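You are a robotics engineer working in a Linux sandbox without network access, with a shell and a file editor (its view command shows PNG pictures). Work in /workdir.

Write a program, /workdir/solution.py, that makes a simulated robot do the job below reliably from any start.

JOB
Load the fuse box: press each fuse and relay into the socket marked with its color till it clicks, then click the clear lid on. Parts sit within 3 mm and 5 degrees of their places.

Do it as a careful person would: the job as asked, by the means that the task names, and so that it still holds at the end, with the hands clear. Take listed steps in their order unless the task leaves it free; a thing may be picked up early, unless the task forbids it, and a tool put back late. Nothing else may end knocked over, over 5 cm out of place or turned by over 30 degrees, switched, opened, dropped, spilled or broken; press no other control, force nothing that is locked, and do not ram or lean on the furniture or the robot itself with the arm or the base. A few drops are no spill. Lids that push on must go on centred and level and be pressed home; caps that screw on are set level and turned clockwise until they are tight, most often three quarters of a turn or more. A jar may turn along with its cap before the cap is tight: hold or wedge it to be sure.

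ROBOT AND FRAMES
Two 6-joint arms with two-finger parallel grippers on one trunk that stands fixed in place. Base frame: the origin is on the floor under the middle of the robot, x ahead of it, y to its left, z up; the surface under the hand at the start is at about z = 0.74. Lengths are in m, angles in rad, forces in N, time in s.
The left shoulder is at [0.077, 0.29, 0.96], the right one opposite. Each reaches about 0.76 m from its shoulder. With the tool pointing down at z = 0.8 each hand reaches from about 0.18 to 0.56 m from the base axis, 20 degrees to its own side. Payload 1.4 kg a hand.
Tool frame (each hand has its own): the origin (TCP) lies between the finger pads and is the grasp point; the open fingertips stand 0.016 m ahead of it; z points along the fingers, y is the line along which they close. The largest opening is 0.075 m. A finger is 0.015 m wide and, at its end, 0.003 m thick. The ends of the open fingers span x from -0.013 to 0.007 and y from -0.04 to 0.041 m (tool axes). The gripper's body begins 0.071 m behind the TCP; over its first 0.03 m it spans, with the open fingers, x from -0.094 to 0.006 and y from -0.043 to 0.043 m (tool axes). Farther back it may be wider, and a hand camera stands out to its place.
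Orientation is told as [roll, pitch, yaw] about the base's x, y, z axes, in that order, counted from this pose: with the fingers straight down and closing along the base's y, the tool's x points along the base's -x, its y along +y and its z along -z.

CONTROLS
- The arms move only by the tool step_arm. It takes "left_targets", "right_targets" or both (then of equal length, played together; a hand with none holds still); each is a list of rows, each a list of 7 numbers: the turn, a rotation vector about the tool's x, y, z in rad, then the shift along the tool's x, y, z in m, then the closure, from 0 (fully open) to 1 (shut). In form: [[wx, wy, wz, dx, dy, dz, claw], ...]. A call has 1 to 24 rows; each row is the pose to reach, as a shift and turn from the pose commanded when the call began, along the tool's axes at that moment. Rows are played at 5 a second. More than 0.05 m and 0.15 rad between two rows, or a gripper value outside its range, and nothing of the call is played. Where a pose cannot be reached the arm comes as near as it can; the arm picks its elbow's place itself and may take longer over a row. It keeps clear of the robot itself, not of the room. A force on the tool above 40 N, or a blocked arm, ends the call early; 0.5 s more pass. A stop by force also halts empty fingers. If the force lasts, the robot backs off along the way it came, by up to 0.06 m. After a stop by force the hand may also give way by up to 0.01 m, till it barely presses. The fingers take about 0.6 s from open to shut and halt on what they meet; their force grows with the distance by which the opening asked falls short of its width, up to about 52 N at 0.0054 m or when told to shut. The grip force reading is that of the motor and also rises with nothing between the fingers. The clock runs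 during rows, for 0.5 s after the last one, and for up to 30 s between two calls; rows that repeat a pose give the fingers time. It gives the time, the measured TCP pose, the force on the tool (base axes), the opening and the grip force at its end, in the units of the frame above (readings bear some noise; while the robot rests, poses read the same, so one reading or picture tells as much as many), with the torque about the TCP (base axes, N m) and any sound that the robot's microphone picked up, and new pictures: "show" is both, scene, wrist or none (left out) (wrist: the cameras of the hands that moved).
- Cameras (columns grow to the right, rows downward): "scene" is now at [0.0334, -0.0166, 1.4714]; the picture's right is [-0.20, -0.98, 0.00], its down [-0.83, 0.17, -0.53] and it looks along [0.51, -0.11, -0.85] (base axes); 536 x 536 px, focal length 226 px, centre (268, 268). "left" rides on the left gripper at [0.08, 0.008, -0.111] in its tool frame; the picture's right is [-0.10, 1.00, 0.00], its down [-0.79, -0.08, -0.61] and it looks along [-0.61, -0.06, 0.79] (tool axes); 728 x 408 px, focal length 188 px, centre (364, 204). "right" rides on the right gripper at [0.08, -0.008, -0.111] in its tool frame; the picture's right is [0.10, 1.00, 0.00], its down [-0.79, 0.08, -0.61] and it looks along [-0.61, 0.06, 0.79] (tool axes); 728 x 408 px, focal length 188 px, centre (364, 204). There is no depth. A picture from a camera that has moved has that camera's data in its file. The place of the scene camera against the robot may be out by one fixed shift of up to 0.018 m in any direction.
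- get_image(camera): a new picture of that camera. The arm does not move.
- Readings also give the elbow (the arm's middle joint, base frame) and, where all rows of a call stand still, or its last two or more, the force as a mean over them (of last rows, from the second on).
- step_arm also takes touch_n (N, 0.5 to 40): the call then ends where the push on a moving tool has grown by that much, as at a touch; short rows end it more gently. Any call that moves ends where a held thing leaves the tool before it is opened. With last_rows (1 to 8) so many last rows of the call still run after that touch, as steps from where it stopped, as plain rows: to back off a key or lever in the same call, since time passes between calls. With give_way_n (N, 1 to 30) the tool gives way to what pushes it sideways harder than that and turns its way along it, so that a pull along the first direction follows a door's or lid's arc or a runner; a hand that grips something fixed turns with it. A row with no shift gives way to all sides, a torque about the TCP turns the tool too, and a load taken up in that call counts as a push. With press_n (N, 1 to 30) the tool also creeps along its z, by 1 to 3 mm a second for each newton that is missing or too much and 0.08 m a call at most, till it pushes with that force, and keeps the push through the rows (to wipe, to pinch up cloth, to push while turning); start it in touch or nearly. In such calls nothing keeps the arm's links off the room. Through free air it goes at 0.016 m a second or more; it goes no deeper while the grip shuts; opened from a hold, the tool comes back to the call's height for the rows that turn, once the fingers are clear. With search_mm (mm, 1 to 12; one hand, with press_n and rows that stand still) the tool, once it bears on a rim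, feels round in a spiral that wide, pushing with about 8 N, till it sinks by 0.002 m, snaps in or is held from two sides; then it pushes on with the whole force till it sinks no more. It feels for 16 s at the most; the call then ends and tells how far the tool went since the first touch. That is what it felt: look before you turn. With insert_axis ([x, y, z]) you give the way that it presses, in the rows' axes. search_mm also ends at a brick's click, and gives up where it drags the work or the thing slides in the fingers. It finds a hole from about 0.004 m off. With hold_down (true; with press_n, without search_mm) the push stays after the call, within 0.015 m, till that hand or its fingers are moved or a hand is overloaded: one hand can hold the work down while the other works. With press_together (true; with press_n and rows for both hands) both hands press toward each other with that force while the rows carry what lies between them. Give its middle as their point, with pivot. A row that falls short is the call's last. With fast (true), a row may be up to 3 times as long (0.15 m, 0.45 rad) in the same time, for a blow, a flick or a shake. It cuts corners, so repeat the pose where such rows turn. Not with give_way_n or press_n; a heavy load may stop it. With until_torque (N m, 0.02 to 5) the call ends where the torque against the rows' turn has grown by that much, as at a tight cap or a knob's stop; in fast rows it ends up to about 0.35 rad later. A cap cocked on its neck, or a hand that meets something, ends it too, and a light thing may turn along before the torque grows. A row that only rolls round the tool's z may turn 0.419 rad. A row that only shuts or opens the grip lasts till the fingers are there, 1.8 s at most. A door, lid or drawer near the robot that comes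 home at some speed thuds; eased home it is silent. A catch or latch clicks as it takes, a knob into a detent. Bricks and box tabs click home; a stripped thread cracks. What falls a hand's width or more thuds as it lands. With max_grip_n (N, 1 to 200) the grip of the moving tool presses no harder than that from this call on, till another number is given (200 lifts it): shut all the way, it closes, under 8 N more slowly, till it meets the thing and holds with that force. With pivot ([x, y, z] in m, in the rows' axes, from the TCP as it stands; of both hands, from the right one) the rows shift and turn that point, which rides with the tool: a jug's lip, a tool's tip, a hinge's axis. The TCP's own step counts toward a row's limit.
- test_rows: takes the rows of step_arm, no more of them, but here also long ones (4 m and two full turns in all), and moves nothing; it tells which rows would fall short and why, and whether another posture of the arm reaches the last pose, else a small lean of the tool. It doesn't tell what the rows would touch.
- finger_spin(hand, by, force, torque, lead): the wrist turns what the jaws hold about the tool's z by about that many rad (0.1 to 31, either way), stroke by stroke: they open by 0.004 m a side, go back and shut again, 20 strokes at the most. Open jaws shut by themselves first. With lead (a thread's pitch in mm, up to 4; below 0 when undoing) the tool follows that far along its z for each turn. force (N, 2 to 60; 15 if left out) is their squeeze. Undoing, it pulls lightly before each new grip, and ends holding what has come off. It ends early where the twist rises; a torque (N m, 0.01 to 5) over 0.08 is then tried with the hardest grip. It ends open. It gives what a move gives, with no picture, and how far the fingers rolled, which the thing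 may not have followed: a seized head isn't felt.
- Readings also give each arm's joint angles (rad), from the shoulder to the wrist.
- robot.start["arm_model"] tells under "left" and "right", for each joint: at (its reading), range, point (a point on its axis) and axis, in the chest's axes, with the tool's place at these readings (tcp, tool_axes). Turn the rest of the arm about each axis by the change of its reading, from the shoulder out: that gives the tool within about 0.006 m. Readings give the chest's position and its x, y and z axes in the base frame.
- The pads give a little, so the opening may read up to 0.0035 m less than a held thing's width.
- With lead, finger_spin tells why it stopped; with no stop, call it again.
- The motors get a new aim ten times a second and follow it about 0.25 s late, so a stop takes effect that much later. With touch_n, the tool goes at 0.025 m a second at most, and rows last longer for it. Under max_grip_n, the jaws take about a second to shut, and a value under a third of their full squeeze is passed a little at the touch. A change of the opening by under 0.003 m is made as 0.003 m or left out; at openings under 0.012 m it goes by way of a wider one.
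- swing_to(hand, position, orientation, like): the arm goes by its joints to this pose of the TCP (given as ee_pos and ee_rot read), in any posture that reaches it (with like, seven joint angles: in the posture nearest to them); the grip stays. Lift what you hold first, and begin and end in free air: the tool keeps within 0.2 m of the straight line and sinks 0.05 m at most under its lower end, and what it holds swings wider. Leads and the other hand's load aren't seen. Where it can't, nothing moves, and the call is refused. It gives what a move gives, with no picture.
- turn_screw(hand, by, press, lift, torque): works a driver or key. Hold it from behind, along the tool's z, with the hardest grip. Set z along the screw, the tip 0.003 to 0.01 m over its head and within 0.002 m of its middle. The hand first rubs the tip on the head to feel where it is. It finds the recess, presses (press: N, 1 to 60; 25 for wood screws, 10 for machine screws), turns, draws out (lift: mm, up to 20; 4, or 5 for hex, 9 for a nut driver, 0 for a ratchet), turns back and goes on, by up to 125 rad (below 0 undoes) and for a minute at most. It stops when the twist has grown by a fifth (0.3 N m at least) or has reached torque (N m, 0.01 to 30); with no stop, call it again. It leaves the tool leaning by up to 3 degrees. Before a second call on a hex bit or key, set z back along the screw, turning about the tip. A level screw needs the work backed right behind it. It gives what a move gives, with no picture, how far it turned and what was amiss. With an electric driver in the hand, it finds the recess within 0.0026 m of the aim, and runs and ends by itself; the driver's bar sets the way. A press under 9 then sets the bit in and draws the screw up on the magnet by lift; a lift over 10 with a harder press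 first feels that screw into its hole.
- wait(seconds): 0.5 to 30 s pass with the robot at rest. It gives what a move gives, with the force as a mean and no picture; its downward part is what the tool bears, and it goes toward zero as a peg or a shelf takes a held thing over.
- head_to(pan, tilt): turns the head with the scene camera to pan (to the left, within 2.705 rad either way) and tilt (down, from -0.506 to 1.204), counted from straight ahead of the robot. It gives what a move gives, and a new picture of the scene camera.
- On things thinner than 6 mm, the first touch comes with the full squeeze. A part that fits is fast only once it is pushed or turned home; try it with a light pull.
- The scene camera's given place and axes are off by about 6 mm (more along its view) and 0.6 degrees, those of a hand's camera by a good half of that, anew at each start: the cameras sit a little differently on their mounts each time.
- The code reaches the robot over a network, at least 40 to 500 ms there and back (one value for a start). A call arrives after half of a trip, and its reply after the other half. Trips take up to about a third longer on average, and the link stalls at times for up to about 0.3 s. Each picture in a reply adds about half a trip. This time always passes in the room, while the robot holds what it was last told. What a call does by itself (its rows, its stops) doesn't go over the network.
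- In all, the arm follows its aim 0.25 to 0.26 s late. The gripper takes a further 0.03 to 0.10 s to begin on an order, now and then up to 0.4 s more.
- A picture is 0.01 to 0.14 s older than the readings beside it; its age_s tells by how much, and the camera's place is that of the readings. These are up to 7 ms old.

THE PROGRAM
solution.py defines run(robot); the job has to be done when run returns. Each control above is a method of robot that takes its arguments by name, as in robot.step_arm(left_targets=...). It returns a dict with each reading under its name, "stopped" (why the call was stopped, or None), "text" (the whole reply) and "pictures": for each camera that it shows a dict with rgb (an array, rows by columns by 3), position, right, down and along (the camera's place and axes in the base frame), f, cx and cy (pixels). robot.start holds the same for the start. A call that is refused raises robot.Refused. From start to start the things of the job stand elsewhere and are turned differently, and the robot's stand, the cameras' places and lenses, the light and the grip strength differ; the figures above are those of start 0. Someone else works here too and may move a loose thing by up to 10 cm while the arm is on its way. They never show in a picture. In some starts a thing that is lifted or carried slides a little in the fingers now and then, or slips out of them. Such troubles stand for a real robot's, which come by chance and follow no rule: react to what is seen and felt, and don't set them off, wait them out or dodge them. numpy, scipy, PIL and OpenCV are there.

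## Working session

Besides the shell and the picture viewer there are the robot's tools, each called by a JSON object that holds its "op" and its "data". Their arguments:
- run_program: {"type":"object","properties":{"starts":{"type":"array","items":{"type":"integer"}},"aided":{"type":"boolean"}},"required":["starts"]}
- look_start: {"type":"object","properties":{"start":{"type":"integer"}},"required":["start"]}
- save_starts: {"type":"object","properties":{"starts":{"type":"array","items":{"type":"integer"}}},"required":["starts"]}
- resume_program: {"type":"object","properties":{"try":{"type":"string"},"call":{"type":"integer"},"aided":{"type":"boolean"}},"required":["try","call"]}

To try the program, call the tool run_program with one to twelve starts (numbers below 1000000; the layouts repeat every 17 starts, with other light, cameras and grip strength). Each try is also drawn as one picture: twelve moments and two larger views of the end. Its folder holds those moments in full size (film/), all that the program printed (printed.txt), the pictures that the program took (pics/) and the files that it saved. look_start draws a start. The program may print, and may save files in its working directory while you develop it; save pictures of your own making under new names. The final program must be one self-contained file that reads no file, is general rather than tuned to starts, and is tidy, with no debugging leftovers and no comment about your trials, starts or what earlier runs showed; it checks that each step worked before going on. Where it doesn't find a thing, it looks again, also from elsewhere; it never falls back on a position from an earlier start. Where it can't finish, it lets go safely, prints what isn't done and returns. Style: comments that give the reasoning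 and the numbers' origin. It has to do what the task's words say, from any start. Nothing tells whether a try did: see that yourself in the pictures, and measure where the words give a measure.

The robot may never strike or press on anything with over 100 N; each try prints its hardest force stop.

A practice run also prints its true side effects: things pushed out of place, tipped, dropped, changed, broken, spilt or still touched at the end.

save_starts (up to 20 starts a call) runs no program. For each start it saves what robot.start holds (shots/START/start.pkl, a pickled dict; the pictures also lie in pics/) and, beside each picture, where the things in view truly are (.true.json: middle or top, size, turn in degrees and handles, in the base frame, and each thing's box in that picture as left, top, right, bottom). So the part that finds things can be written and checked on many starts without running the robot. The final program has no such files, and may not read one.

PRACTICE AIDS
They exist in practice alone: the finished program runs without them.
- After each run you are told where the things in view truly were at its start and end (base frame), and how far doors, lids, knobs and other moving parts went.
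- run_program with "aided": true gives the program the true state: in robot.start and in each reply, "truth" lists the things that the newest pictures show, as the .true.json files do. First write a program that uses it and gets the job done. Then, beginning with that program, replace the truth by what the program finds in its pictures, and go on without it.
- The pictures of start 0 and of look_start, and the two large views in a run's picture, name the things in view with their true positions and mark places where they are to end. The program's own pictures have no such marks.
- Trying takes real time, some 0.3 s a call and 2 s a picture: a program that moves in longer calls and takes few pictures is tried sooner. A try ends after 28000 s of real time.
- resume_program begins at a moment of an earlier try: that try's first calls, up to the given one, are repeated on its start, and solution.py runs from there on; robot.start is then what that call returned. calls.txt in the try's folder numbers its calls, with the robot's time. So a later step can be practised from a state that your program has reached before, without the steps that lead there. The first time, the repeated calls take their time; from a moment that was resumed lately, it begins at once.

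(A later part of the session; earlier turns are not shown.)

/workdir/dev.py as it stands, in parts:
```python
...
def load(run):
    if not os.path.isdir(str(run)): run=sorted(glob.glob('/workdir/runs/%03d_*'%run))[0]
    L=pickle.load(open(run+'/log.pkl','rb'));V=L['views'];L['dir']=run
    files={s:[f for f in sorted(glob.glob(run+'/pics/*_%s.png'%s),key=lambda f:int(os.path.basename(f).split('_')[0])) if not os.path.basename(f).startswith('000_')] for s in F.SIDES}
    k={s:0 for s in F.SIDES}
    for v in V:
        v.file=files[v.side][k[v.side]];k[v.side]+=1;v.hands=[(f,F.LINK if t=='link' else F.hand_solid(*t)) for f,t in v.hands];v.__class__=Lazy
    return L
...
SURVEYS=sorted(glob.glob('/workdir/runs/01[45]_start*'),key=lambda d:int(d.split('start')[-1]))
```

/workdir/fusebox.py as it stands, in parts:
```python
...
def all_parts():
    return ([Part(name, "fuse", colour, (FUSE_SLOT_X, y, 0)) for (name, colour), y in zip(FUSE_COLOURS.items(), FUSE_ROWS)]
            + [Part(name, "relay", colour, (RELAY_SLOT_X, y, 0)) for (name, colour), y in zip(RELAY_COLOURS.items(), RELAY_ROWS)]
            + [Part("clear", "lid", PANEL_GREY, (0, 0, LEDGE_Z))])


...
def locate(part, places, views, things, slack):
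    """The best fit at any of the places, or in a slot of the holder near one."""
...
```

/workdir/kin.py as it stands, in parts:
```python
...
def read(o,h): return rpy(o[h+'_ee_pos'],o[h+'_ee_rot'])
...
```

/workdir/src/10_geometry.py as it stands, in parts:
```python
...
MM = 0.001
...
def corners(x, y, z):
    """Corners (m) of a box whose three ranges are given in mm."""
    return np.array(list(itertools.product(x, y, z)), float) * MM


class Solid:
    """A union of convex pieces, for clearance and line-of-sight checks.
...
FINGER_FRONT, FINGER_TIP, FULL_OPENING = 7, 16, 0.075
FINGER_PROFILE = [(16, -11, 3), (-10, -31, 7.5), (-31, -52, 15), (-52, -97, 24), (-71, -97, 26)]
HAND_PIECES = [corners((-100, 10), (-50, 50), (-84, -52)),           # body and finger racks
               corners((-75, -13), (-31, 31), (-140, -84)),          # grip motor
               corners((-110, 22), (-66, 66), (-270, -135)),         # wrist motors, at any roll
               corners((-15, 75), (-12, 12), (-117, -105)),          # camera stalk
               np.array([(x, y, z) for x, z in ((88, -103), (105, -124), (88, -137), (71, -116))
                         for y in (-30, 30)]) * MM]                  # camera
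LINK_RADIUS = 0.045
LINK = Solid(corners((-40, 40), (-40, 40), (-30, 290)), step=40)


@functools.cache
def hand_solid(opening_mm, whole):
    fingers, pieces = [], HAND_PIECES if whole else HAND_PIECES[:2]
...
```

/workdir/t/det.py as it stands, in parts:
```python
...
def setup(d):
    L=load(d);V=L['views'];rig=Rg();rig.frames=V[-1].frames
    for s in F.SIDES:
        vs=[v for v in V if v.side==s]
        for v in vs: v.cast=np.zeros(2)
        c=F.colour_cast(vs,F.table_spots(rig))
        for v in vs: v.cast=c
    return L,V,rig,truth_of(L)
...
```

```bash
cd /workdir && cat src/50_motion.py; cat hooks.py dev.py
```

```text
# ---------------------------------------------------------------- moving the arms

class Setback(Exception):
    """A step did not work out; the caller looks again and tries anew."""


def other(side):
    return SIDES[side == "left"]


def reported_pose(reply, side):
    return pose(Rotation.from_euler("xyz", reply[side + "_ee_rot"]).as_matrix(), reply[side + "_ee_pos"]) @ TOOL_DOWN


class Hand:
    """What is known of one arm besides its calibration."""

    # Friction makes each joint stop this far (rad) short of its aim, whichever way it moves.
    DEAD_BAND = np.array([4.0, 14.0, 9.0, 10.5, 9.0, 7.0]) * 1e-3

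    def __init__(self):
        self.aim = None                   # the commanded pose; None after a stop has changed it
        self.heading = np.zeros(6)        # the way each joint was last driven, -1 to 1
        self.band = self.DEAD_BAND.copy()
        self.claw, self.opening, self.force = 0.0, FULL_OPENING, np.zeros(3)
        self.held, self.cast = None, np.zeros(2)      # the part in it; its camera's colour cast


class Rig:
    """Both arms, moved in true poses of the bench frame and kept clear of what is known to be there."""

    PARKED = {"left": np.array([0.1, -0.15, 1.75, 1.35, 0, 0]), "right": np.array([-0.1, -0.15, 1.75, 1.35, 0, 0])}
    TRAVEL_MARGIN = 0.012

    def __init__(self, robot):
        self.robot, self.hands, self.loose, mounts = robot, {side: Hand() for side in SIDES}, [], {}
        for side in SIDES:
            picture = robot.start["pictures"][side]
            axes = Rotation.from_matrix(np.c_[picture["right"], picture["down"], picture["along"]]).as_matrix()
            mounts[side] = inv(reported_pose(robot.start, side)) @ pose(axes, picture["position"])
        # The search for the panel starts from the middle of the table in front of the robot.
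        self.calibration = Calibration(mounts, shift([0.5, -0.12, 0.74 - MAT_Z * MM]))
        self.unseen = [(np.eye(4), Solid(corners((-900, 900), (-1500, 1500), (-300, 50)), step=9999))]
        self.absorb(robot.start)

    def absorb(self, reply):
        for side, hand in self.hands.items():
            self.calibration.follow(side, inverse(side, reported_pose(reply, side)))
            hand.opening, hand.force = reply[side + "_width"], np.array(reply[side + "_force"])
        self.frames = self.calibration.frames()
        return reply

    # ---- true angles and readings

    def angles(self, side, tool=None):
        """True joint angles for tool poses, or for the present one."""
        return inverse(side, inv(self.frames[side + " base"]) @ (self.frames[side] if tool is None else tool))

    def tool(self, side, angles):
        return self.frames[side + " base"] @ forward(side, angles)

    def readings(self, side, angles):
        """What the motors will read when the joints truly stand at these angles."""
        calibration = self.calibration
        trail = np.clip(calibration.trail[side] + (angles - self.angles(side)) / 0.004, -1, 1)
        return angles - calibration.joint_errors(side, angles, trail, calibration.state)

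    def room(self, side, tool):
        """Joint travel left at tool poses, less what the friction lead takes."""
        angles = self.angles(side, tool)
        offset = self.calibration.state[Calibration.OFFSET + Calibration.ARM[side]]
        return np.minimum(joint_room(angles), joint_room(angles - offset) - 0.025)

    # ---- obstacles

    def arm_shapes(self, side, loaded=True):
        hand, base = self.hands[side], self.frames[side + " base"]
        shapes = [(self.frames[side], hand_shape(hand.opening))]
        if hand.held and loaded:
            shapes.append((self.frames[side] @ hand.held.pose, hand.held.solid))
        joints = [ARM_BASE[side]] + arm_points(side, self.angles(side))
        for a, b in zip(joints, joints[1:3]):
            across = unit(np.cross(UP, joints[3] - joints[0]))
            shapes.append((base @ pose(np.c_[np.cross(across, unit(b - a)), across, unit(b - a)], a), LINK))
        return shapes

    def resting(self, but=()):
        held = [hand.held for hand in self.hands.values()]
        return [(thing.pose, thing.solid) for thing in self.loose
                if thing.pose is not None and thing not in held and thing not in but]

    def scenery(self, but=()):
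        fixed = [(np.eye(4), solid) for solid in (MAT, FIXTURES, LEAFLET)] + [(self.frames["base"], ROOM)]
        return fixed + self.unseen + self.resting(but)

    def occluders(self, but=()):
        """What can hide a thing from a camera, besides the arms."""
        carried = [(self.frames[side] @ hand.held.pose, hand.held.solid)
                   for side, hand in self.hands.items() if hand.held and hand.held not in but]
        return [(np.eye(4), FIXTURES), (np.eye(4), LEAFLET)] + self.resting(but) + carried

    def gaps(self, side, angles, things=None, limit=0.03):
        """Clearance of the arm, with what it holds, at each of a stack of true angles."""
        if things is None:
            # The robot keeps its arms apart by their readings, which are some centimetres off.
            return np.minimum(self.gaps(side, angles, self.scenery()),
                              self.gaps(side, angles, self.arm_shapes(other(side)), 0.05) - 0.02)
        hand, tools = self.hands[side], self.tool(side, angles)
        gaps = separation(tools, hand_shape(hand.opening), things, limit)
        if hand.held:
            gaps = np.minimum(gaps, separation(tools @ hand.held.pose, hand.held.solid, things, limit))
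        elbow, wrist, _ = arm_points(side, angles)
        forearm = apply(self.frames[side + " base"], np.linspace(elbow, wrist, 6, axis=1))
        return np.minimum(gaps, clearance(forearm, things, LINK_RADIUS + limit) - LINK_RADIUS)

    def route(self, side, goal):
        """Corners of a clear path in joint space, from a lazily checked road map; or None."""
        start, lever = self.angles(side), np.array([0.5, 0.5, 0.4, 0.25, 0.2, 0.12])
        end_gaps = self.gaps(side, np.array([start, goal]))

        def passable(a, b):
            points = np.linspace(a, b, 3 + int(np.abs(b - a) @ lever / 0.012))
            # An end that is itself close to something may be left and reached all the same.
            need = np.minimum(*[gap - 0.001 + 0.08 * np.abs(points - end) @ lever
                                for gap, end in zip(end_gaps, (start, goal))])
            return (self.gaps(side, points) > np.minimum(need, self.TRAVEL_MARGIN)).all()

        if passable(start, goal):
            return np.array([start, goal])
        for count in (60, 250):
            ends = self.tool(side, np.array([start, goal]))
            raised = self.angles(side, np.concatenate([shift(UP * h) @ ends for h in (0.03, 0.07, 0.13)]
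                                                      + [ends @ shift(-UP * h) for h in (0.04, 0.1)]))
            mixes = RANDOM.dirichlet([0.6, 0.6, 0.4], count) @ np.array([start, goal, self.PARKED[side]])
            nodes = np.vstack([raised, self.PARKED[side], mixes + RANDOM.normal(size=(count, 6)) * 0.2])
            nodes = nodes[joint_room(nodes) > 0.09]
            nodes = np.vstack([start, goal, nodes[self.gaps(side, nodes) > 1.5 * self.TRAVEL_MARGIN]])
            cost = norm((nodes[:, None] - nodes) * lever) + 0.02
            checked = set()
            for _ in range(count):
                distance, back = dijkstra(cost, indices=0, return_predecessors=True)
                if np.isinf(distance[1]):
                    break
                path = [1]
                while path[-1]:
                    path.append(back[path[-1]])
                for i, j in zip(path, path[1:]):
                    if (i, j) not in checked and not passable(nodes[i], nodes[j]):
                        cost[i, j] = cost[j, i] = np.inf
                        break
                    checked.add((i, j))
                else:
                    return nodes[path[::-1]]
        return None

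    # ---- commands

    def know_aim(self, side):
        """Rows count from the commanded pose. A swing to where the hand is makes that known."""
        hand = self.hands[side]
        if hand.aim is None:
            hand.aim, hand.heading = forward(side, self.calibration.q[side]), np.zeros(6)
            angles = Rotation.from_matrix((hand.aim @ TOOL_DOWN)[:3, :3]).as_euler("xyz")
            try:
                self.absorb(self.robot.swing_to(hand=side, position=hand.aim[:3, 3].tolist(), orientation=angles.tolist()))
            except self.robot.Refused:
                pass                     # close by the other hand; a stop leaves the aim about here anyway

    def send(self, side, aims, claws=None, **options):
        """Command poses, one a row. Returns the last reply; a stop ends it early."""
        self.know_aim(side)
        hand = self.hands[side]
        claws = np.broadcast_to(hand.claw if claws is None else claws, len(aims))
        for i in range(0, len(aims), 24):
            rows = [[*twist(inv(hand.aim) @ aim).tolist(), float(claw)] for aim, claw in zip(aims[i:i + 24], claws[i:])]
            reply = self.absorb(self.robot.step_arm(**{side + "_targets": rows}, **options))
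            hand.aim, hand.claw = aims[i + len(rows) - 1], rows[-1][6]
            reply["cut short"] = bool(reply["stopped"]) or "out of reach" in reply["text"]
            if reply["cut short"] or "press_n" in options:
                hand.aim = None
                break
        return reply

    def follow(self, side, path, pace=1.0, **options):
        """Move through true joint angles, each joint aiming ahead by its dead band.

        `pace` is the share of the top speed. The end is eased so that no joint overshoots.
        """
        self.know_aim(side)
        hand, now = self.hands[side], self.calibration.q[side]
        path = np.vstack([np.linspace(a, b, 8, endpoint=False) for a, b in zip(path, path[1:])] + [path[-1]])
        tools = forward(side, path)
        steps = np.array([twist(step) for step in inv(tools[:-1]) @ tools[1:]])
        # A row may be 0.15 rad and 0.05 m long; a third of that is left for the lead.
        length = np.r_[0, np.cumsum(np.maximum(norm(steps[:, :3]) / 0.105, norm(steps[:, 3:]) / 0.032) / pace + 1e-9)]
        speed = np.r_[0.4, np.ones(int(length[-1])), 0.45, 0.15]
        stations = np.cumsum(speed) / speed.sum() * length[-1]
        goals = self.readings(side, np.stack([np.interp(stations, length, column) for column in path.T], -1))
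        aims, heading = [], 0.7 * hand.heading
        for before, goal in zip(np.vstack([now, goals]), goals):
            heading = np.clip(heading + (goal - before) / 0.0005, -1, 1)
            aims.append(np.clip(goal + heading * hand.band, JOINT_LOW - [0, 0, 0.1, 0, 0, 0] + 0.003, JOINT_HIGH - 0.003))
        hand.heading = heading
        return self.send(side, forward(side, np.array(aims)), **options)

    def travel(self, side, goal, **options):
        """Go to true joint angles by a clear path."""
        path = self.route(side, goal)
        if path is None:
            raise Setback(f"no clear path for the {side} arm")
        if self.follow(side, path, **options)["cut short"]:
            raise Setback(f"the {side} arm was stopped on its way")

    def straight(self, start, goal, count=8):
        """Tool poses along a straight line."""
        return start @ untwist(np.linspace(0, 1, count)[:, None] * twist(inv(start) @ goal))

    def slide(self, side, goal, pace=0.4, **options):
        """Move the tool along a straight line."""
        return self.follow(side, self.angles(side, self.straight(self.frames[side], goal)), pace, **options)

    def settle(self, side, goal, tolerance=(0.001, 0.001, 0.0015), tries=4):
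        """Slide to a pose and correct until the readings are within a tolerance along the bench's axes."""
        for _ in range(tries):
            if self.slide(side, goal, 0.3)["cut short"]:
                raise Setback(f"the {side} hand met something")
            if (np.abs(self.frames[side][:3, 3] - goal[:3, 3]) < tolerance).all():
                break

    def grip(self, side, opening, **options):
        """Set the fingers; 0 shuts them on what is between them."""
        self.know_aim(side)
        return self.send(side, [self.hands[side].aim], np.clip(1 - opening / FULL_OPENING, 0, 1), **options)

    # ---- looking

    def hands_in_view(self, side):
        shapes = [(self.frames[side], hand_shape(self.hands[side].opening, False))] + self.arm_shapes(other(side), False)
        return [(inv(self.frames[side + " camera"]) @ frame, solid) for frame, solid in shapes]

    def look(self, side):
        """Take a picture with one hand's camera, and let it correct the calibration."""
        view = View(self.robot.get_image(camera=side)["pictures"][side], side)
        view.hands, view.cast = self.hands_in_view(side), self.hands[side].cast
        view.found = self.calibration.correct(view, self.occluders())
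        self.frames = self.calibration.frames()
        view.camera, view.hands = self.frames[side + " camera"], self.hands_in_view(side)
        return view

    def viewpoints(self, side, targets, distance, elevation=(40, 90), count=3000, keep=150):
        """True angles and camera poses of clear places from which a target shows beside the fingers."""
        targets = np.atleast_2d(targets)[RANDOM.integers(len(np.atleast_2d(targets)), size=count)]
        rise, bearing = RANDOM.uniform(*elevation, count) * DEG, RANDOM.uniform(-np.pi, np.pi, count)
        sight = turn(2, bearing) @ turn(1, np.pi / 2 + rise) @ turn(2, RANDOM.uniform(-np.pi, np.pi, count))
        # The fingers fill the picture's lower half; the target is put 15 to 38 degrees above the middle.
        aside = turn(1, RANDOM.uniform(-25, 25, count) * DEG) @ turn(0, -RANDOM.uniform(15, 38, count) * DEG)
        cameras = shift(targets) @ sight @ shift(-RANDOM.uniform(*distance, count)[:, None] * UP) @ aside
        tools = cameras @ inv(self.frames[side + " camera"]) @ self.frames[side]
        good = np.flatnonzero(self.room(side, tools) > 0.08)[:keep]
        angles = self.angles(side, tools[good])
        clear = self.gaps(side, angles) > 1.3 * self.TRAVEL_MARGIN
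        return angles[clear], cameras[good][clear]
"""dev only: logging round the robot"""
import sys,time,pickle,copy,traceback;sys.path.insert(0,'/workdir')
import fusebox as F,numpy as np
np.set_printoptions(precision=1,suppress=True,linewidth=200)
KEYS={'taken',"right joints allow a turn about the tool's z of","left joints allow a turn about the tool's z of"}
class Proxy:
    def __init__(s,robot): s.r=robot;s.Refused=robot.Refused;s.start=robot.start;s.n=0;s.t=0;s.truth={};s.calls=[];s.note(robot.start)
    def note(s,o):
        s.t=o.get('t',s.t);s.last=o
        for x in o.get('truth') or []: s.truth[x['name']]=x
    def __getattr__(s,k):
        f=getattr(s.r,k)
        def g(**kw):
            o=f(**kw);s.n+=1;s.note(o)
            new=set(o)-KEYS
            if new: KEYS.update(new);print('   new keys',{k:o[k] for k in new}) if s.n>3 else 0
            if o.get('stopped') or 'out of reach' in o['text'] or 'click' in o['text'] or 'thud' in o['text']:
                print('   [%d t=%.0f]'%(s.n,s.t),[l[:170] for l in o['text'].split('\n') if any(w in l for w in('stopped','out of reach','sound','click','thud'))])
            return o
        return g
def strip(v):
    v=copy.copy(v);v.rgb=None;v.hands=[(f,s.tag) for f,s in v.hands if hasattr(s,'tag')];return v
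VIEWS=[]
_hs=F.hand_solid
def hs(*a):
    s=_hs(*a);s.tag=a;return s
F.hand_solid=hs;F.LINK.tag='link'
_look=F.Rig.look
def look(rig,side,*a,**k):
    before=rig.frames[side];v=_look(rig,side,*a,**k);v.n=rig.robot.n;v.innov=F.twist(F.inv(before)@rig.frames[side])*1e3
    v.frames={k:np.array(x) for k,x in rig.frames.items()};v.open={s:h.opening for s,h in rig.hands.items()}
    VIEWS.append(strip(v));return v
F.Rig.look=look
def save(**kw): pickle.dump(dict(views=VIEWS,**kw),open('log.pkl','wb'))
import sys;sys.path.insert(0,'/workdir')
import fusebox as F,numpy as np,cv2,pickle
np.set_printoptions(precision=1,suppress=True,linewidth=200)
def crop(v,centre,half,s,marks=(),gain=1,text=None):
    """upright crop round pixel centre; marks = [(pixels,colour)]"""
    hx,hy=(half,half) if np.isscalar(half) else half
    c=np.array(centre,float);A=np.array([[-s,0,(c[0]-.5+hx)*s-.5],[0,-s,(c[1]-.5+hy)*s-.5]])
    im=cv2.warpAffine(np.clip(v.rgb*float(gain),0,255).astype(np.uint8),A,(int(2*hx*s),int(2*hy*s)),flags=cv2.INTER_CUBIC)
    for u,col in marks:
        for p in np.reshape(u,(-1,2)):
            q=((c+[hx,hy]-p)*s-.5)
            if abs(q).max()<1e4: cv2.circle(im,tuple((q*16).round().astype(int).tolist()),12,col,-1,cv2.LINE_AA,4)
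    if text: cv2.putText(im,text,(2,12),cv2.FONT_HERSHEY_SIMPLEX,.4,(0,0,0),3);cv2.putText(im,text,(2,12),cv2.FONT_HERSHEY_SIMPLEX,.4,(255,255,0),1)
    return im
def sheet(ims,cols,out='v/a.png'):
    ims=list(ims)
    while len(ims)%cols: ims.append(ims[0]*0)
    cv2.imwrite(out,np.vstack([np.hstack(ims[i:i+cols]) for i in range(0,len(ims),cols)])[:,:,::-1])
import glob,os
def load(run):
    if not os.path.isdir(str(run)): run=sorted(glob.glob('/workdir/runs/%03d_*'%run))[0]
    L=pickle.load(open(run+'/log.pkl','rb'));V=L['views'];L['dir']=run
    files={s:[f for f in sorted(glob.glob(run+'/pics/*_%s.png'%s),key=lambda f:int(os.path.basename(f).split('_')[0])) if not os.path.basename(f).startswith('000_')] for s in F.SIDES}
    k={s:0 for s in F.SIDES}
    for v in V:
        v.file=files[v.side][k[v.side]];k[v.side]+=1;v.hands=[(f,F.LINK if t=='link' else F.hand_solid(*t)) for f,t in v.hands];v.__class__=Lazy
    return L
class Lazy(F.View):
    @property
    def rgb(s):
        if s.__dict__.get('rgb') is None: s.__dict__['rgb']=np.ascontiguousarray(cv2.imread(s.file)[:,:,::-1])
        return s.__dict__['rgb']
import json
def truth_of(L):
    """true part centres in the bench frame (from the start's files and the run)"""
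    n=int(L['dir'].split('start')[-1])%17;T={}
    for f in glob.glob('/workdir/shots/%d/pics/*.true.json'%n):
        for x in json.load(open(f))['things']: T[x['name']]=x
    T.update(L.get('truth') or {})
    o=np.array(T['black fuse panel']['centre'])+[0,0,.02];out={}
    for k,x in T.items(): out[k.replace('maxi ','')]=dict(x,c=np.array(x['centre'])-o)
    return out
SURVEYS=sorted(glob.glob('/workdir/runs/01[45]_start*'),key=lambda d:int(d.split('start')[-1]))
```

```bash
cd /workdir && cat solution.py; echo -------; cat t/cl.py; echo -------; cat t/det.py; echo ------; cat t/probe_insert.py
```

```text
import sys;sys.path.insert(0,'/workdir')
from hooks import *
def run(robot):
    robot=Proxy(robot)
    try: main(robot)
    finally: save(truth=robot.truth,rig=RIG)
RIG={}
def main(robot):
    rig=F.Rig(robot);t=time.process_time();rig.loose=F.all_parts()
    views=F.survey(rig)
    RIG.update(poses={p.name:p.pose for p in rig.loose},close={})
    print('t',robot.t,'cpu',time.process_time()-t,len(views),[p.name for p in rig.loose if p.pose is None])
    for side in F.SIDES:
      for p in sorted([p for p in rig.loose if p.pose is not None],key=lambda p:p.pose[1,3]):
        if (F.apply(F.inv(rig.frames['base']),p.pose[None,:3,3])[0,1]>-.09)!=(side=='left'): continue
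        vs=[];idx=RIG['close'][p.name]=[]
        for k in range(3):
            try: vs.append(F.close_look(rig,side,p,vs));idx.append(len(VIEWS)-1)
            except F.Setback as e: print(e)
      F.park(rig,side)
    RIG.update(frames={k:np.array(x) for k,x in rig.frames.items()},cal=rig.calibration)
    print('t',robot.t,'cpu',time.process_time()-t)
-------
from det import *
ims=[];E=[]
for d in sorted(glob.glob('runs/016_start*')):
    n=d.split('start')[-1]
    if n not in sys.argv[2:]: continue
    L=load(d);V=L['views'];T=truth_of(L);R=L['rig'];P=F.all_parts();out=[]
    for v in V: v.cast=[u for u in V if u.side==v.side][-1].cast
    for p in P: p.pose=R['poses'][p.name]
    for p in P:
        things=[(np.eye(4),F.FIXTURES),(np.eye(4),F.LEAFLET)]+[(q.pose,q.solid) for q in P if q is not p]
        vs=[V[i] for i in R['close'][p.name]][:int(sys.argv[1])]
        at,q,m=F.locate(p,[p.pose[:3,3]],vs,things,.7)[0];t=T[str(p)]
        if at is None: out.append(p.name+' NONE');continue
        e=(F.apply(at,np.array([[0,0,-p.pin_length/2e3+.006*(p.kind=='lid')]]))[0]-t['c'])*1e3
        tilt=np.degrees(np.arccos(np.clip(at[2,2],-1,1)))-t['tilt'];bad=F.norm(e)>3.2 or abs(tilt)>6
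        out.append('%s q%.2f m%d e%.0f t%d%s'%(p.name[:3],q,min(m,999),F.norm(e),tilt,'***'*int(bad)))
        if bad or m<100:
            ims+=([overlay(s,at,p) for s in F.sightings(p,at,vs,things)]+[np.zeros((134,134,3),np.uint8) for _ in range(3)])[:3]
            cv2.putText(ims[-3],'%s %s %s m%d'%(n,p.name[:3],e.round().astype(int),m),(0,12),0,.33,(0,255,255),1)
    print(n,' | '.join(out),flush=True)
if ims: sheet(ims[:90],9,'v/d%s.png'%sys.argv[2])
-------
from dev import *
import time
class Rg: pass
def setup(d):
    L=load(d);V=L['views'];rig=Rg();rig.frames=V[-1].frames
    for s in F.SIDES:
        vs=[v for v in V if v.side==s]
        for v in vs: v.cast=np.zeros(2)
        c=F.colour_cast(vs,F.table_spots(rig))
        for v in vs: v.cast=c
    return L,V,rig,truth_of(L)
def overlay(s,at,part,z=1.4):
    im=cv2.resize(np.clip(s.rgb*(.5+.5*s.seen[...,None])*1.2,0,255).astype(np.uint8),None,fx=z,fy=z,interpolation=cv2.INTER_CUBIC)
    for b,col in [(part.body.box,(255,255,255))]+[(p,(255,255,0)) for p in part.pins+[z for z,f in part.prints[:1]]]:
        cv2.polylines(im,[cv2.convexHull((16*(s.pixels(F.apply(at,b))*z-.5)).astype(np.int32))],True,col,1,cv2.LINE_AA,4)
    return im
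if __name__=='__main__':
  ims=[]
  for d in SURVEYS:
    n=int(d.split('start')[-1])
    if len(sys.argv)>1 and str(n) not in sys.argv[1:]: continue
    L,V,rig,T=setup(d);t0=time.time();parts=F.all_parts()[::-1];fixed=[(np.eye(4),F.FIXTURES),(np.eye(4),F.LEAFLET)]
    spots=F.table_spots(rig,.005);C=F.candidates(parts[:1],V,spots,[]);t1=time.time();out=[];parts.sort(key=lambda p:p.name in('white','brown'))
    for i,p in enumerate(parts):
        if i==1: C+=F.candidates(parts[1:],V,spots,[(parts[0].pose,parts[0].body)])
        places=C[i]
        things=fixed+[(q.pose,q.body) for q in parts if q.pose is not None]
        R=F.locate(p,places,V,things,1.5)
        if R[0][0] is None: out.append('%s NONE'%p.name);continue
        p.pose,q,m=R[0];t=T.get(str(p))
        e=F.apply(p.pose,np.array([[0,0,-p.pin_length/2e3+.006*(p.kind=='lid')]]))[0]-t['c'] if t else np.zeros(3)
        q2=max([r[1] for r in R[1:] if r[0] is None or F.norm(r[0][:3,3]-p.pose[:3,3])>.025]+[0])
        if F.norm(e)>.014 or q<.4 or q2>.6*q: out.append('%s %d q%.2f/%.2f m%d e%.0f%s'%(p.name[:3],len(R),q,q2,min(m,999),F.norm(e)*1e3,'***' if F.norm(e)>.014 else ''))
        if F.norm(e)>.014:
            at=p.pose if F.norm(e)<.03 else F.shift(t['c'])
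            ims+=([overlay(s,p.pose,p) for s in F.sightings(p,at,V,things)]+[np.zeros((134,134,3),np.uint8)]*7)[:5]
            cv2.putText(ims[-5],'%d %s %s'%(n,p.name[:3],(e*1e3).round().astype(int)),(0,12),0,.38,(0,255,255),1)
    print(n,'%.0f %.0fs'%(t1-t0,time.time()-t1),' | '.join(out),flush=True)
  if ims: sheet(ims[:90],10,'v/d%s.png'%sys.argv[1])
------
import sys;sys.path.insert(0,'/workdir')
from hooks import *
from fusebox import shift,turn,inv,MM,DEG,UP
def run(robot):
    robot=Proxy(robot)
    try: main(robot)
    finally: save(truth=robot.truth)
def main(robot):
    rig=F.Rig(robot);side='right';h=rig.hands[side];F.park(rig,'left');F.calibrate(rig,side);rig.unseen=[]
    part=F.all_parts()[2];P=shift(np.array([10,201,-26+10.8])*MM)
    G=turn(1,-20*DEG)@F.TOOL_DOWN@shift(np.array([3,0,-10])*MM)
    rig.grip(side,.022);rig.travel(side,rig.angles(side,shift(UP*.03)@P@G));rig.look(side);rig.settle(side,P@G)
    o=rig.grip(side,0);v=rig.look(side)
    part.pose=inv(rig.frames[side])@P;h.held=part
    rig.slide(side,shift(UP*.06)@rig.frames[side],.3)
    def at(dx,dy,dz): return rig.frames['panel']@shift(np.array([dx,dy,dz+12.5])*MM)@part.socket@inv(part.pose)
    def err(): 
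        T=inv(rig.frames['panel']@part.socket)@rig.frames[side]@part.pose;return np.r_[F.twist(T)[:3]/DEG,F.apply(T,np.array([[0,0,-.0233]]))[0]*1e3+[0,0,10.8]]
    rig.travel(side,rig.angles(side,at(0,0,25)));rig.look(side)
    rig.settle(side,at(0,0,3.5));rig.look(side);rig.settle(side,at(0,0,2.5),(.0007,.0005,.001));print(err())
    rig.slide(side,at(0,0,-4),.1);print(err(),h.force)
    K=np.array([150,150,150,40,15,15.]);q0=F.inverse(side,h.aim);J=F.jacobian(side,rig.calibration.q[side]);print('J',J[5]*1e3)
    for f in (3,6,9,12,16,20,24,28,32):
        a=q0-J[5]*f/K;o=rig.send(side,[F.forward(side,a)]*3)
        print(f,'err',err(),'F',np.array(o['right_mean force']),'dq',(a-rig.calibration.q[side])*1e3,'T',np.array(o['right_ft_torque'])*100,robot.truth['orange maxi fuse']['centre'],h.opening)
        if o['stopped']: break
    rig.look(side);print(err(),robot.truth['orange maxi fuse'])
    rig.send(side,[F.forward(side,a+(rig.calibration.q[side]-a)*k) for k in (.3,.6,1,1)]);print(err(),h.force)
    q0=rig.calibration.q[side].copy()
    for f in (6,9,12):
        o=rig.send(side,[F.forward(side,q0+J[5]*f/K)]*3);print('pull',f,err(),o['right_mean force'])
    rig.send(side,[F.forward(side,q0)]*3)
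    rig.grip(side,.018);rig.slide(side,shift(UP*.04)@rig.frames[side],.3);rig.look(side);print(robot.truth['orange maxi fuse'])
```

```bash
cd /workdir && sed -i "s/^    return out$/    out['clear lid']=out.get('fuse box lid');return out/" dev.py && tail -5 dev.py && cat py build.sh && (time ./py t/cl.py 3 17 19 21 > /tmp/a.txt 2>&1 & ./py t/cl.py 3 25 30 33 > /tmp/b.txt 2>&1; wait); cat /tmp/a.txt /tmp/b.txt
```

```text
    T.update(L.get('truth') or {})
    o=np.array(T['black fuse panel']['centre'])+[0,0,.02];out={}
    for k,x in T.items(): out[k.replace('maxi ','')]=dict(x,c=np.array(x['centre'])-o)
    out['clear lid']=out.get('fuse box lid');return out
SURVEYS=sorted(glob.glob('/workdir/runs/01[45]_start*'),key=lambda d:int(d.split('start')[-1]))
#!/bin/bash
cd /workdir; PYTHONPATH=/workdir:$PYTHONPATH OPENBLAS_NUM_THREADS=1 exec python3 "$@"
#!/bin/bash
cd /workdir; python3 - <<'P'
import glob
open('fusebox.py','w').write('\n\n'.join(open(f).read().strip('\n')+'\n' for f in sorted(glob.glob('src/*.py'))))
P
python3 -c "import fusebox"
17 yel q1.16 m781 e2 t0 | gre q1.13 m999 e1 t0 | ora q0.75 m819 e2 t0 | red q1.14 m999 e1 t0 | blu q1.06 m999 e1 t0 | bro q0.23 m999 e0 t0 | whi q0.47 m876 e415 t-10*** | pur q1.26 m989 e2 t0 | hor q0.69 m620 e3 t0 | fan q0.57 m705 e3 t0 | pum q0.35 m858 e1 t0 | cle q0.58 m999 e6 t0***
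19 yel q1.23 m999 e0 t0 | gre q0.85 m999 e1 t0 | ora q0.95 m791 e1 t0 | red q1.14 m393 e1 t-2 | blu q1.03 m300 e1 t0 | bro q0.35 m999 e0 t0 | whi q1.18 m999 e1 t0 | pur q1.27 m999 e2 t-1 | hor q0.77 m800 e2 t0 | fan q0.36 m484 e1 t1 | pum q0.47 m421 e2 t0 | cle q0.30 m999 e77 t-6***
21 yel q1.17 m999 e0 t0 | gre q0.98 m840 e2 t0 | ora q0.34 m838 e4 t0*** | red q0.89 m904 e1 t0 | blu q1.14 m820 e1 t0 | bro q1.00 m865 e1 t0 | whi q1.27 m999 e1 t0 | pur q1.15 m999 e0 t0 | hor q0.62 m525 e2 t0 | fan q0.68 m617 e3 t5*** | pum q0.41 m593 e2 t0 | cle q0.65 m999 e7 t0***
25 yel q1.19 m434 e2 t0 | gre q1.07 m999 e1 t0 | ora q1.08 m739 e2 t0 | red q1.01 m999 e0 t0 | blu q1.05 m662 e1 t0 | bro q0.76 m999 e2 t0 | whi q1.35 m999 e3 t0 | pur q1.28 m999 e2 t3 | hor q0.73 m498 e1 t0 | fan q0.37 m176 e3 t-20*** | pum q0.37 m132 e6 t-89*** | cle q0.44 m999 e15 t23***
30 yel q1.18 m999 e0 t0 | gre q1.02 m755 e1 t-5 | ora q1.05 m475 e1 t0 | red NONE | blu q1.16 m999 e1 t0 | bro q0.78 m913 e2 t0 | whi q1.25 m999 e1 t0 | pur q1.05 m999 e0 t0 | hor q0.57 m770 e2 t0 | fan q0.31 m673 e2 t-3 | pum q0.73 m774 e2 t0 | cle q0.60 m999 e9 t8***
33 yel q1.10 m256 e2 t5 | gre q0.72 m999 e1 t0 | ora q0.99 m999 e2 t0 | red q0.41 m999 e2 t0 | blu q0.83 m999 e1 t0 | bro q0.79 m886 e2 t0 | whi q1.22 m999 e1 t0 | pur q1.14 m596 e2 t0 | hor q0.68 m660 e2 t0 | fan q0.44 m508 e3 t-5*** | pum q0.60 m999 e0 t0 | cle q0.48 m999 e12 t2***
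real	0m15.158s
user	0m14.810s
sys	0m0.172s
```

View /workdir/v/d17.png

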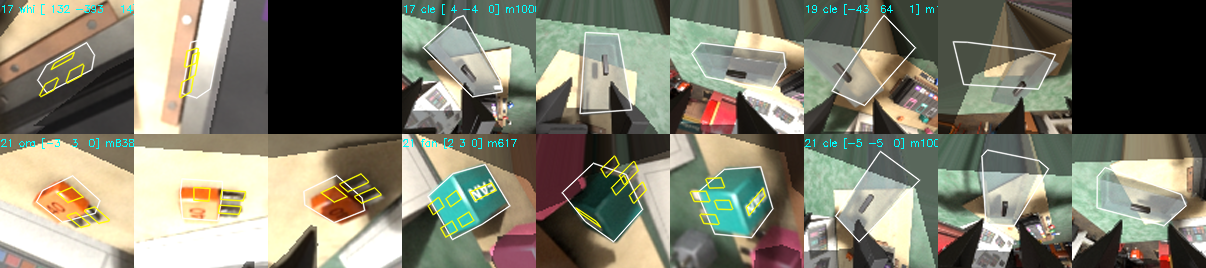

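View /workdir/v/d25.png

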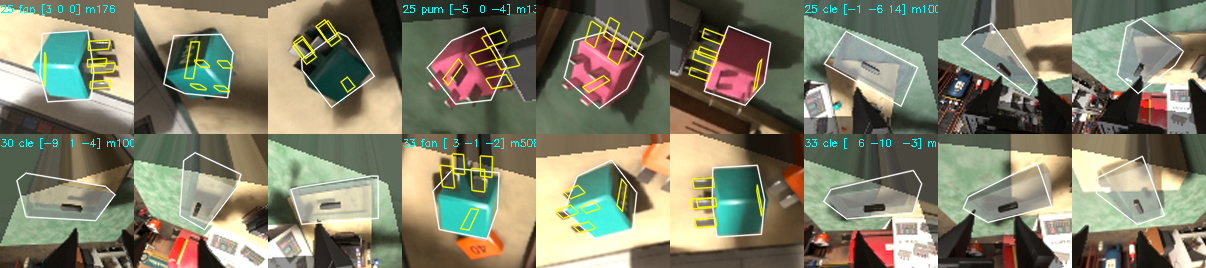

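```bash
cd /workdir && cat runs/013_start1/printed.txt | cut -c1-260; ls runs/013_start1; tail -32 runs/013_start1/calls.txt | cut -c1-250
```

```text
[-0.   0.3 -0.1 -0.8 -0.2  2.1]
[-0.  -0.2  0.3  0.   0.6 -3.1] [-0.5 -0.3  2. ]
J [   0.  -416.9 -265.1  -39.5   -6.9    0.9]
3 err [-0.1 -0.3  0.3  0.1  0.1 -4.4] F [-2.2 -0.3  3.5] dq [ 0.5 25.1  7.   1.6 -5.5  2.3] T [5. 4. 0.] [0.488, -0.19, 0.809] 0.0082
6 err [-0.1 -0.3  0.3  0.   0.3 -4.8] F [-0.1  0.1  4.2] dq [-0.3 32.7 11.6  5.8 -3.9  2.8] T [ 1.  4. -2.] [0.488, -0.19, 0.809] 0.0082
9 err [-0.  -0.2  0.3 -0.3  0.4 -5.6] F [-0.  -0.3  5.4] dq [ 1.  39.5 16.4  9.6 -5.3  1.5] T [-4.  3.  1.] [0.488, -0.19, 0.808] 0.0082
12 err [-0.  -0.2  0.2 -0.9  0.1 -8.5] F [-0.7 -0.   5.5] dq [ 1.2 44.7 13.6 23.6 -3.4  3. ] T [ 1. -2. -3.] [0.487, -0.19, 0.806] 0.0082
16 err [-0.   0.   0.3 -0.9  0.3 -9.4] F [-1.6 -0.7  8.2] dq [ 1.4 51.4 25.1 23.6 -2.8  2. ] T [ 4. -2. -3.] [0.487, -0.19, 0.805] 0.0082
20 err [ -0.    0.    0.3  -1.    0.1 -10. ] F [-1.  -0.4 10.1] dq [ 2.1 61.8 30.8 29.8 -1.2  1.1] T [ 3. -2. -2.] [0.487, -0.19, 0.805] 0.0082
24 err [ -0.1   0.2   0.3  -1.4   0.3 -11. ] F [-2.3 -1.  12.4] dq [ 0.1 69.3 40.  31.7  2.2  2.2] T [ 7. -6.  2.] [0.487, -0.19, 0.804] 0.0082
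28 err [ -0.1   0.3   0.3  -1.9  -0.  -15.3] F [-0.1  0.3 12.8] dq [ 0.9 72.7 40.8 47.8  3.3  1.3] T [ 7.  5. -5.] [0.487, -0.19, 0.8] 0.0082
32 err [ -0.1   0.4   0.3  -2.1   0.  -15.7] F [-0.5 -0.5 15.1] dq [ 1.  82.5 49.1 49.8  4.7  1.2] T [ 5.  7. -3.] [0.487, -0.19, 0.8] 0.0082
[ -0.1  -0.1   0.2   0.3  -0.4 -12.9] {'name': 'orange maxi fuse', 'centre': [0.487, -0.19, 0.8], 'size': [0.009, 0.029, 0.034], 'yaw': -90.0, 'tilt': 0, 'foot_top_z': [0.783, 0.817]}
[  0.   -0.5   0.1   2.   -0.6 -11.4] [1.7 0.8 2.5]
pull 6 [  0.   -0.5   0.    2.4  -0.8 -11. ] [-1.27, 0.21, -2.2]
pull 9 [ -0.   -0.6   0.    2.5  -0.8 -10.7] [0.35, 0.43, -4.16]
pull 12 [ -0.1  -0.5  -0.    2.6  -1.  -10.5] [-1.55, 0.17, -6.47]
{'name': 'orange maxi fuse', 'centre': [0.487, -0.19, 0.8], 'size': [0.009, 0.029, 0.034], 'yaw': -90.0, 'tilt': 0, 'foot_top_z': [0.783, 0.817]}
calls.txt
film
film.png
log.pkl
pics
printed.txt
solution.py
18 38.5 s step_arm
19 39.8 s step_arm
20 41.0 s step_arm
21 42.1 s step_arm
22 42.2 s get_image
23 44.8 s step_arm
24 47.1 s step_arm
25 47.2 s get_image
26 48.9 s step_arm
27 50.1 s step_arm
28 50.2 s get_image
29 51.7 s step_arm
30 52.9 s step_arm
31 54.4 s step_arm
32 55.6 s step_arm
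33 56.8 s step_arm
34 58.1 s step_arm
35 59.3 s step_arm
36 60.6 s step_arm
37 61.8 s step_arm
38 63.1 s step_arm
39 64.3 s step_arm
40 65.5 s step_arm
41 65.7 s get_image
42 67.3 s step_arm
43 68.5 s step_arm
44 69.8 s step_arm
45 71.0 s step_arm
46 72.3 s step_arm
47 73.3 s step_arm
48 75.4 s step_arm
49 75.5 s get_image
```

```bash
cd /workdir && python3 - <<'P'
s=open('src/10_geometry.py').read()
old=s[s.index('@functools.cache\ndef hand_solid'):]
new='''BODY = Solid(*HAND_PIECES, step=25)


@functools.cache
def hand_solid(opening_mm, count):
    fingers, pieces = [], HAND_PIECES[:count]
    for sign, cuts in itertools.product((1, -1), zip(FINGER_PROFILE, FINGER_PROFILE[1:])):
        fingers.append(np.vstack([corners((back, FINGER_FRONT), sign * (opening_mm / 2 + np.array([0, thick])), (z,))
                                  for z, back, thick in cuts]))
    return Solid(*fingers, *pieces, step=[5, 12, 25, 40] * 2 + [25] * len(pieces))


def hand_shape(opening, count=len(HAND_PIECES)):
    """The fingers at an opening, with so many of the hand's other pieces."""
    return hand_solid(round(float(opening) / MM), count)
'''
s=s.replace(old,new).replace("step=40)\n\n\nBODY","step=40)\nBODY")
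open('src/10_geometry.py','w').write(s)
s=open('src/50_motion.py').read()
s=s.replace("hand_shape(self.hands[side].opening, False))]","hand_shape(self.hands[side].opening, 2))]")
open('src/50_motion.py','w').write(s)
s=open('dev.py').read()
s=s.replace("F.hand_solid(*t))","F.hand_solid(t[0],{True:5,False:2}[t[1]] if isinstance(t[1],bool) else t[1]))")
open('dev.py','w').write(s)
P
cat > t/cache.py <<'P'
# cache survey poses of all layouts for offline planning
from det import *
out={}
for d in SURVEYS+sorted(glob.glob('runs/016_start*')):
    n=int(d.split('start')[-1])
    if (n%17) in out or (n%17)%2!=int(sys.argv[1]) or not os.path.exists(d+'/log.pkl'): continue
    try: L,V,rig,T=setup(d)
    except Exception as e: print(d,e);continue
    if len(V)<14: continue
    parts=F.all_parts();fixed=[(np.eye(4),F.FIXTURES),(np.eye(4),F.LEAFLET)];res={}
    for p in parts:
        t=T[str(p)]
        R=F.locate(p,[t['c']-[0,0,.006*(p.kind=='lid')]],V,fixed,1.5)
        res[p.name]=(R[0][0],t['tilt'],t['c'])
    out[n%17]=dict(parts=res,frames=V[-1].frames);print(n,flush=True)
pickle.dump(out,open('t/poses%s.pkl'%sys.argv[1],'wb'))
P
./build.sh; (./py t/cache.py 0 > /tmp/a.txt 2>&1 & ./py t/cache.py 1 > /tmp/b.txt 2>&1; wait); cat /tmp/a.txt /tmp/b.txt | tr '\n' ' '; ./py -c "
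import pickle,numpy as np
np.set_printoptions(precision=0,suppress=True)
D=pickle.load(open('t/poses0.pkl','rb'));D.update(pickle.load(open('t/poses1.pkl','rb')))
for n in sorted(D):
    print(n,' '.join('%s%d/%d'%(k[:2],t,np.degrees(np.arccos(np.clip(p[2,2],-1,1)))) if p is not None else k+'?' for k,(p,t,c) in D[n]['parts'].items()))
"
```

```text
0 2 4 6 10 12 14 25 33 1 3 5 7 9 11 13 15 0 ye90/89 gr90/90 or90/89 re90/89 bl90/94 br0/0 wh180/175 pu90/89 ho90/89 fa90/101 pu90/90 cl0/0
1 ye0/0 gr118/115 or0/0 re116/114 bl90/91 br0/0 wh90/81 pu90/89 ho90/89 fa90/88 pu90/90 cl0/0
2 ye0/0 gr90/57 or90/90 re90/94 bl90/136 br0/0 wh90/94 pu90/90 ho90/76 fa90/40 pu90/90 cl6/6
3 ye90/90 gr90/90 or90/89 re90/89 bl90/90 br0/0 wh90/89 pu0/0 ho0/0 fa90/41 pu90/89 cl0/26
4 ye0/0 gr90/89 or90/90 re90/89 bl90/90 br90/90 wh90/90 pu0/0 ho180/179 fa90/52 pu90/139 cl0/7
5 ye90/90 gr94/90 or90/88 re90/89 bl90/90 br0/0 wh90/81 pu0/0 ho180/180 fa90/90 pu90/90 cl6/8
6 ye0/0 gr90/89 or90/90 re90/90 bl93/101 br90/89 wh90/81 pu90/89 ho90/90 fa90/32 pu90/90 cl0/0
7 ye0/0 gr90/89 or90/90 re90/80 bl90/90 br0/0 wh90/85 pu90/89 ho90/90 fa90/84 pu90/90 cl0/0
8 ye90/89 gr90/90 or90/90 re0/0 bl90/89 br90/90 wh90/89 pu90/89 ho90/91 fa90/85 pu180/179 cl9/21
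9 ye0/0 gr90/90 or90/86 re90/90 bl90/90 br90/89 wh90/90 pu90/90 ho90/137 fa0/0 pu90/90 cl0/0
10 ye90/90 gr90/71 or90/90 re90/90 bl90/89 br90/89 wh90/90 pu0/0 ho90/90 fa90/89 pu90/90 cl0/0
11 ye0/0 gr90/90 or95/99 re90/90 bl90/89 br90/90 wh90/90 pu90/89 ho0/0 fa90/90 pu90/89 cl0/0
12 ye0/0 gr90/89 or90/89 re90/89 bl90/90 br90/90 wh90/85 pu0/0 ho90/90 fa90/30 pu0/0 cl9/29
13 ye0/0 gr114/114 or90/87 re90/90 bl90/90 br90/101 wh116/118 pu0/0 ho90/90 fa90/89 pu90/90 cl0/6
14 ye113/111 gr90/90 or90/90 re90/90 bl117/116 br117/117 wh90/90 pu0/0 ho0/0 fa90/84 pu90/89 cl0/26
15 ye0/0 gr90/90 or90/90 re90/89 bl114/116 br90/90 wh90/90 pu0/0 ho90/89 fa90/122 pu90/89 cl0/6
16 ye115/114 gr90/46 or90/90 re90/90 bl90/89 br90/90 wh90/89 pu90/89 ho90/90 fa90/89 pu0/0 cl6/13
```

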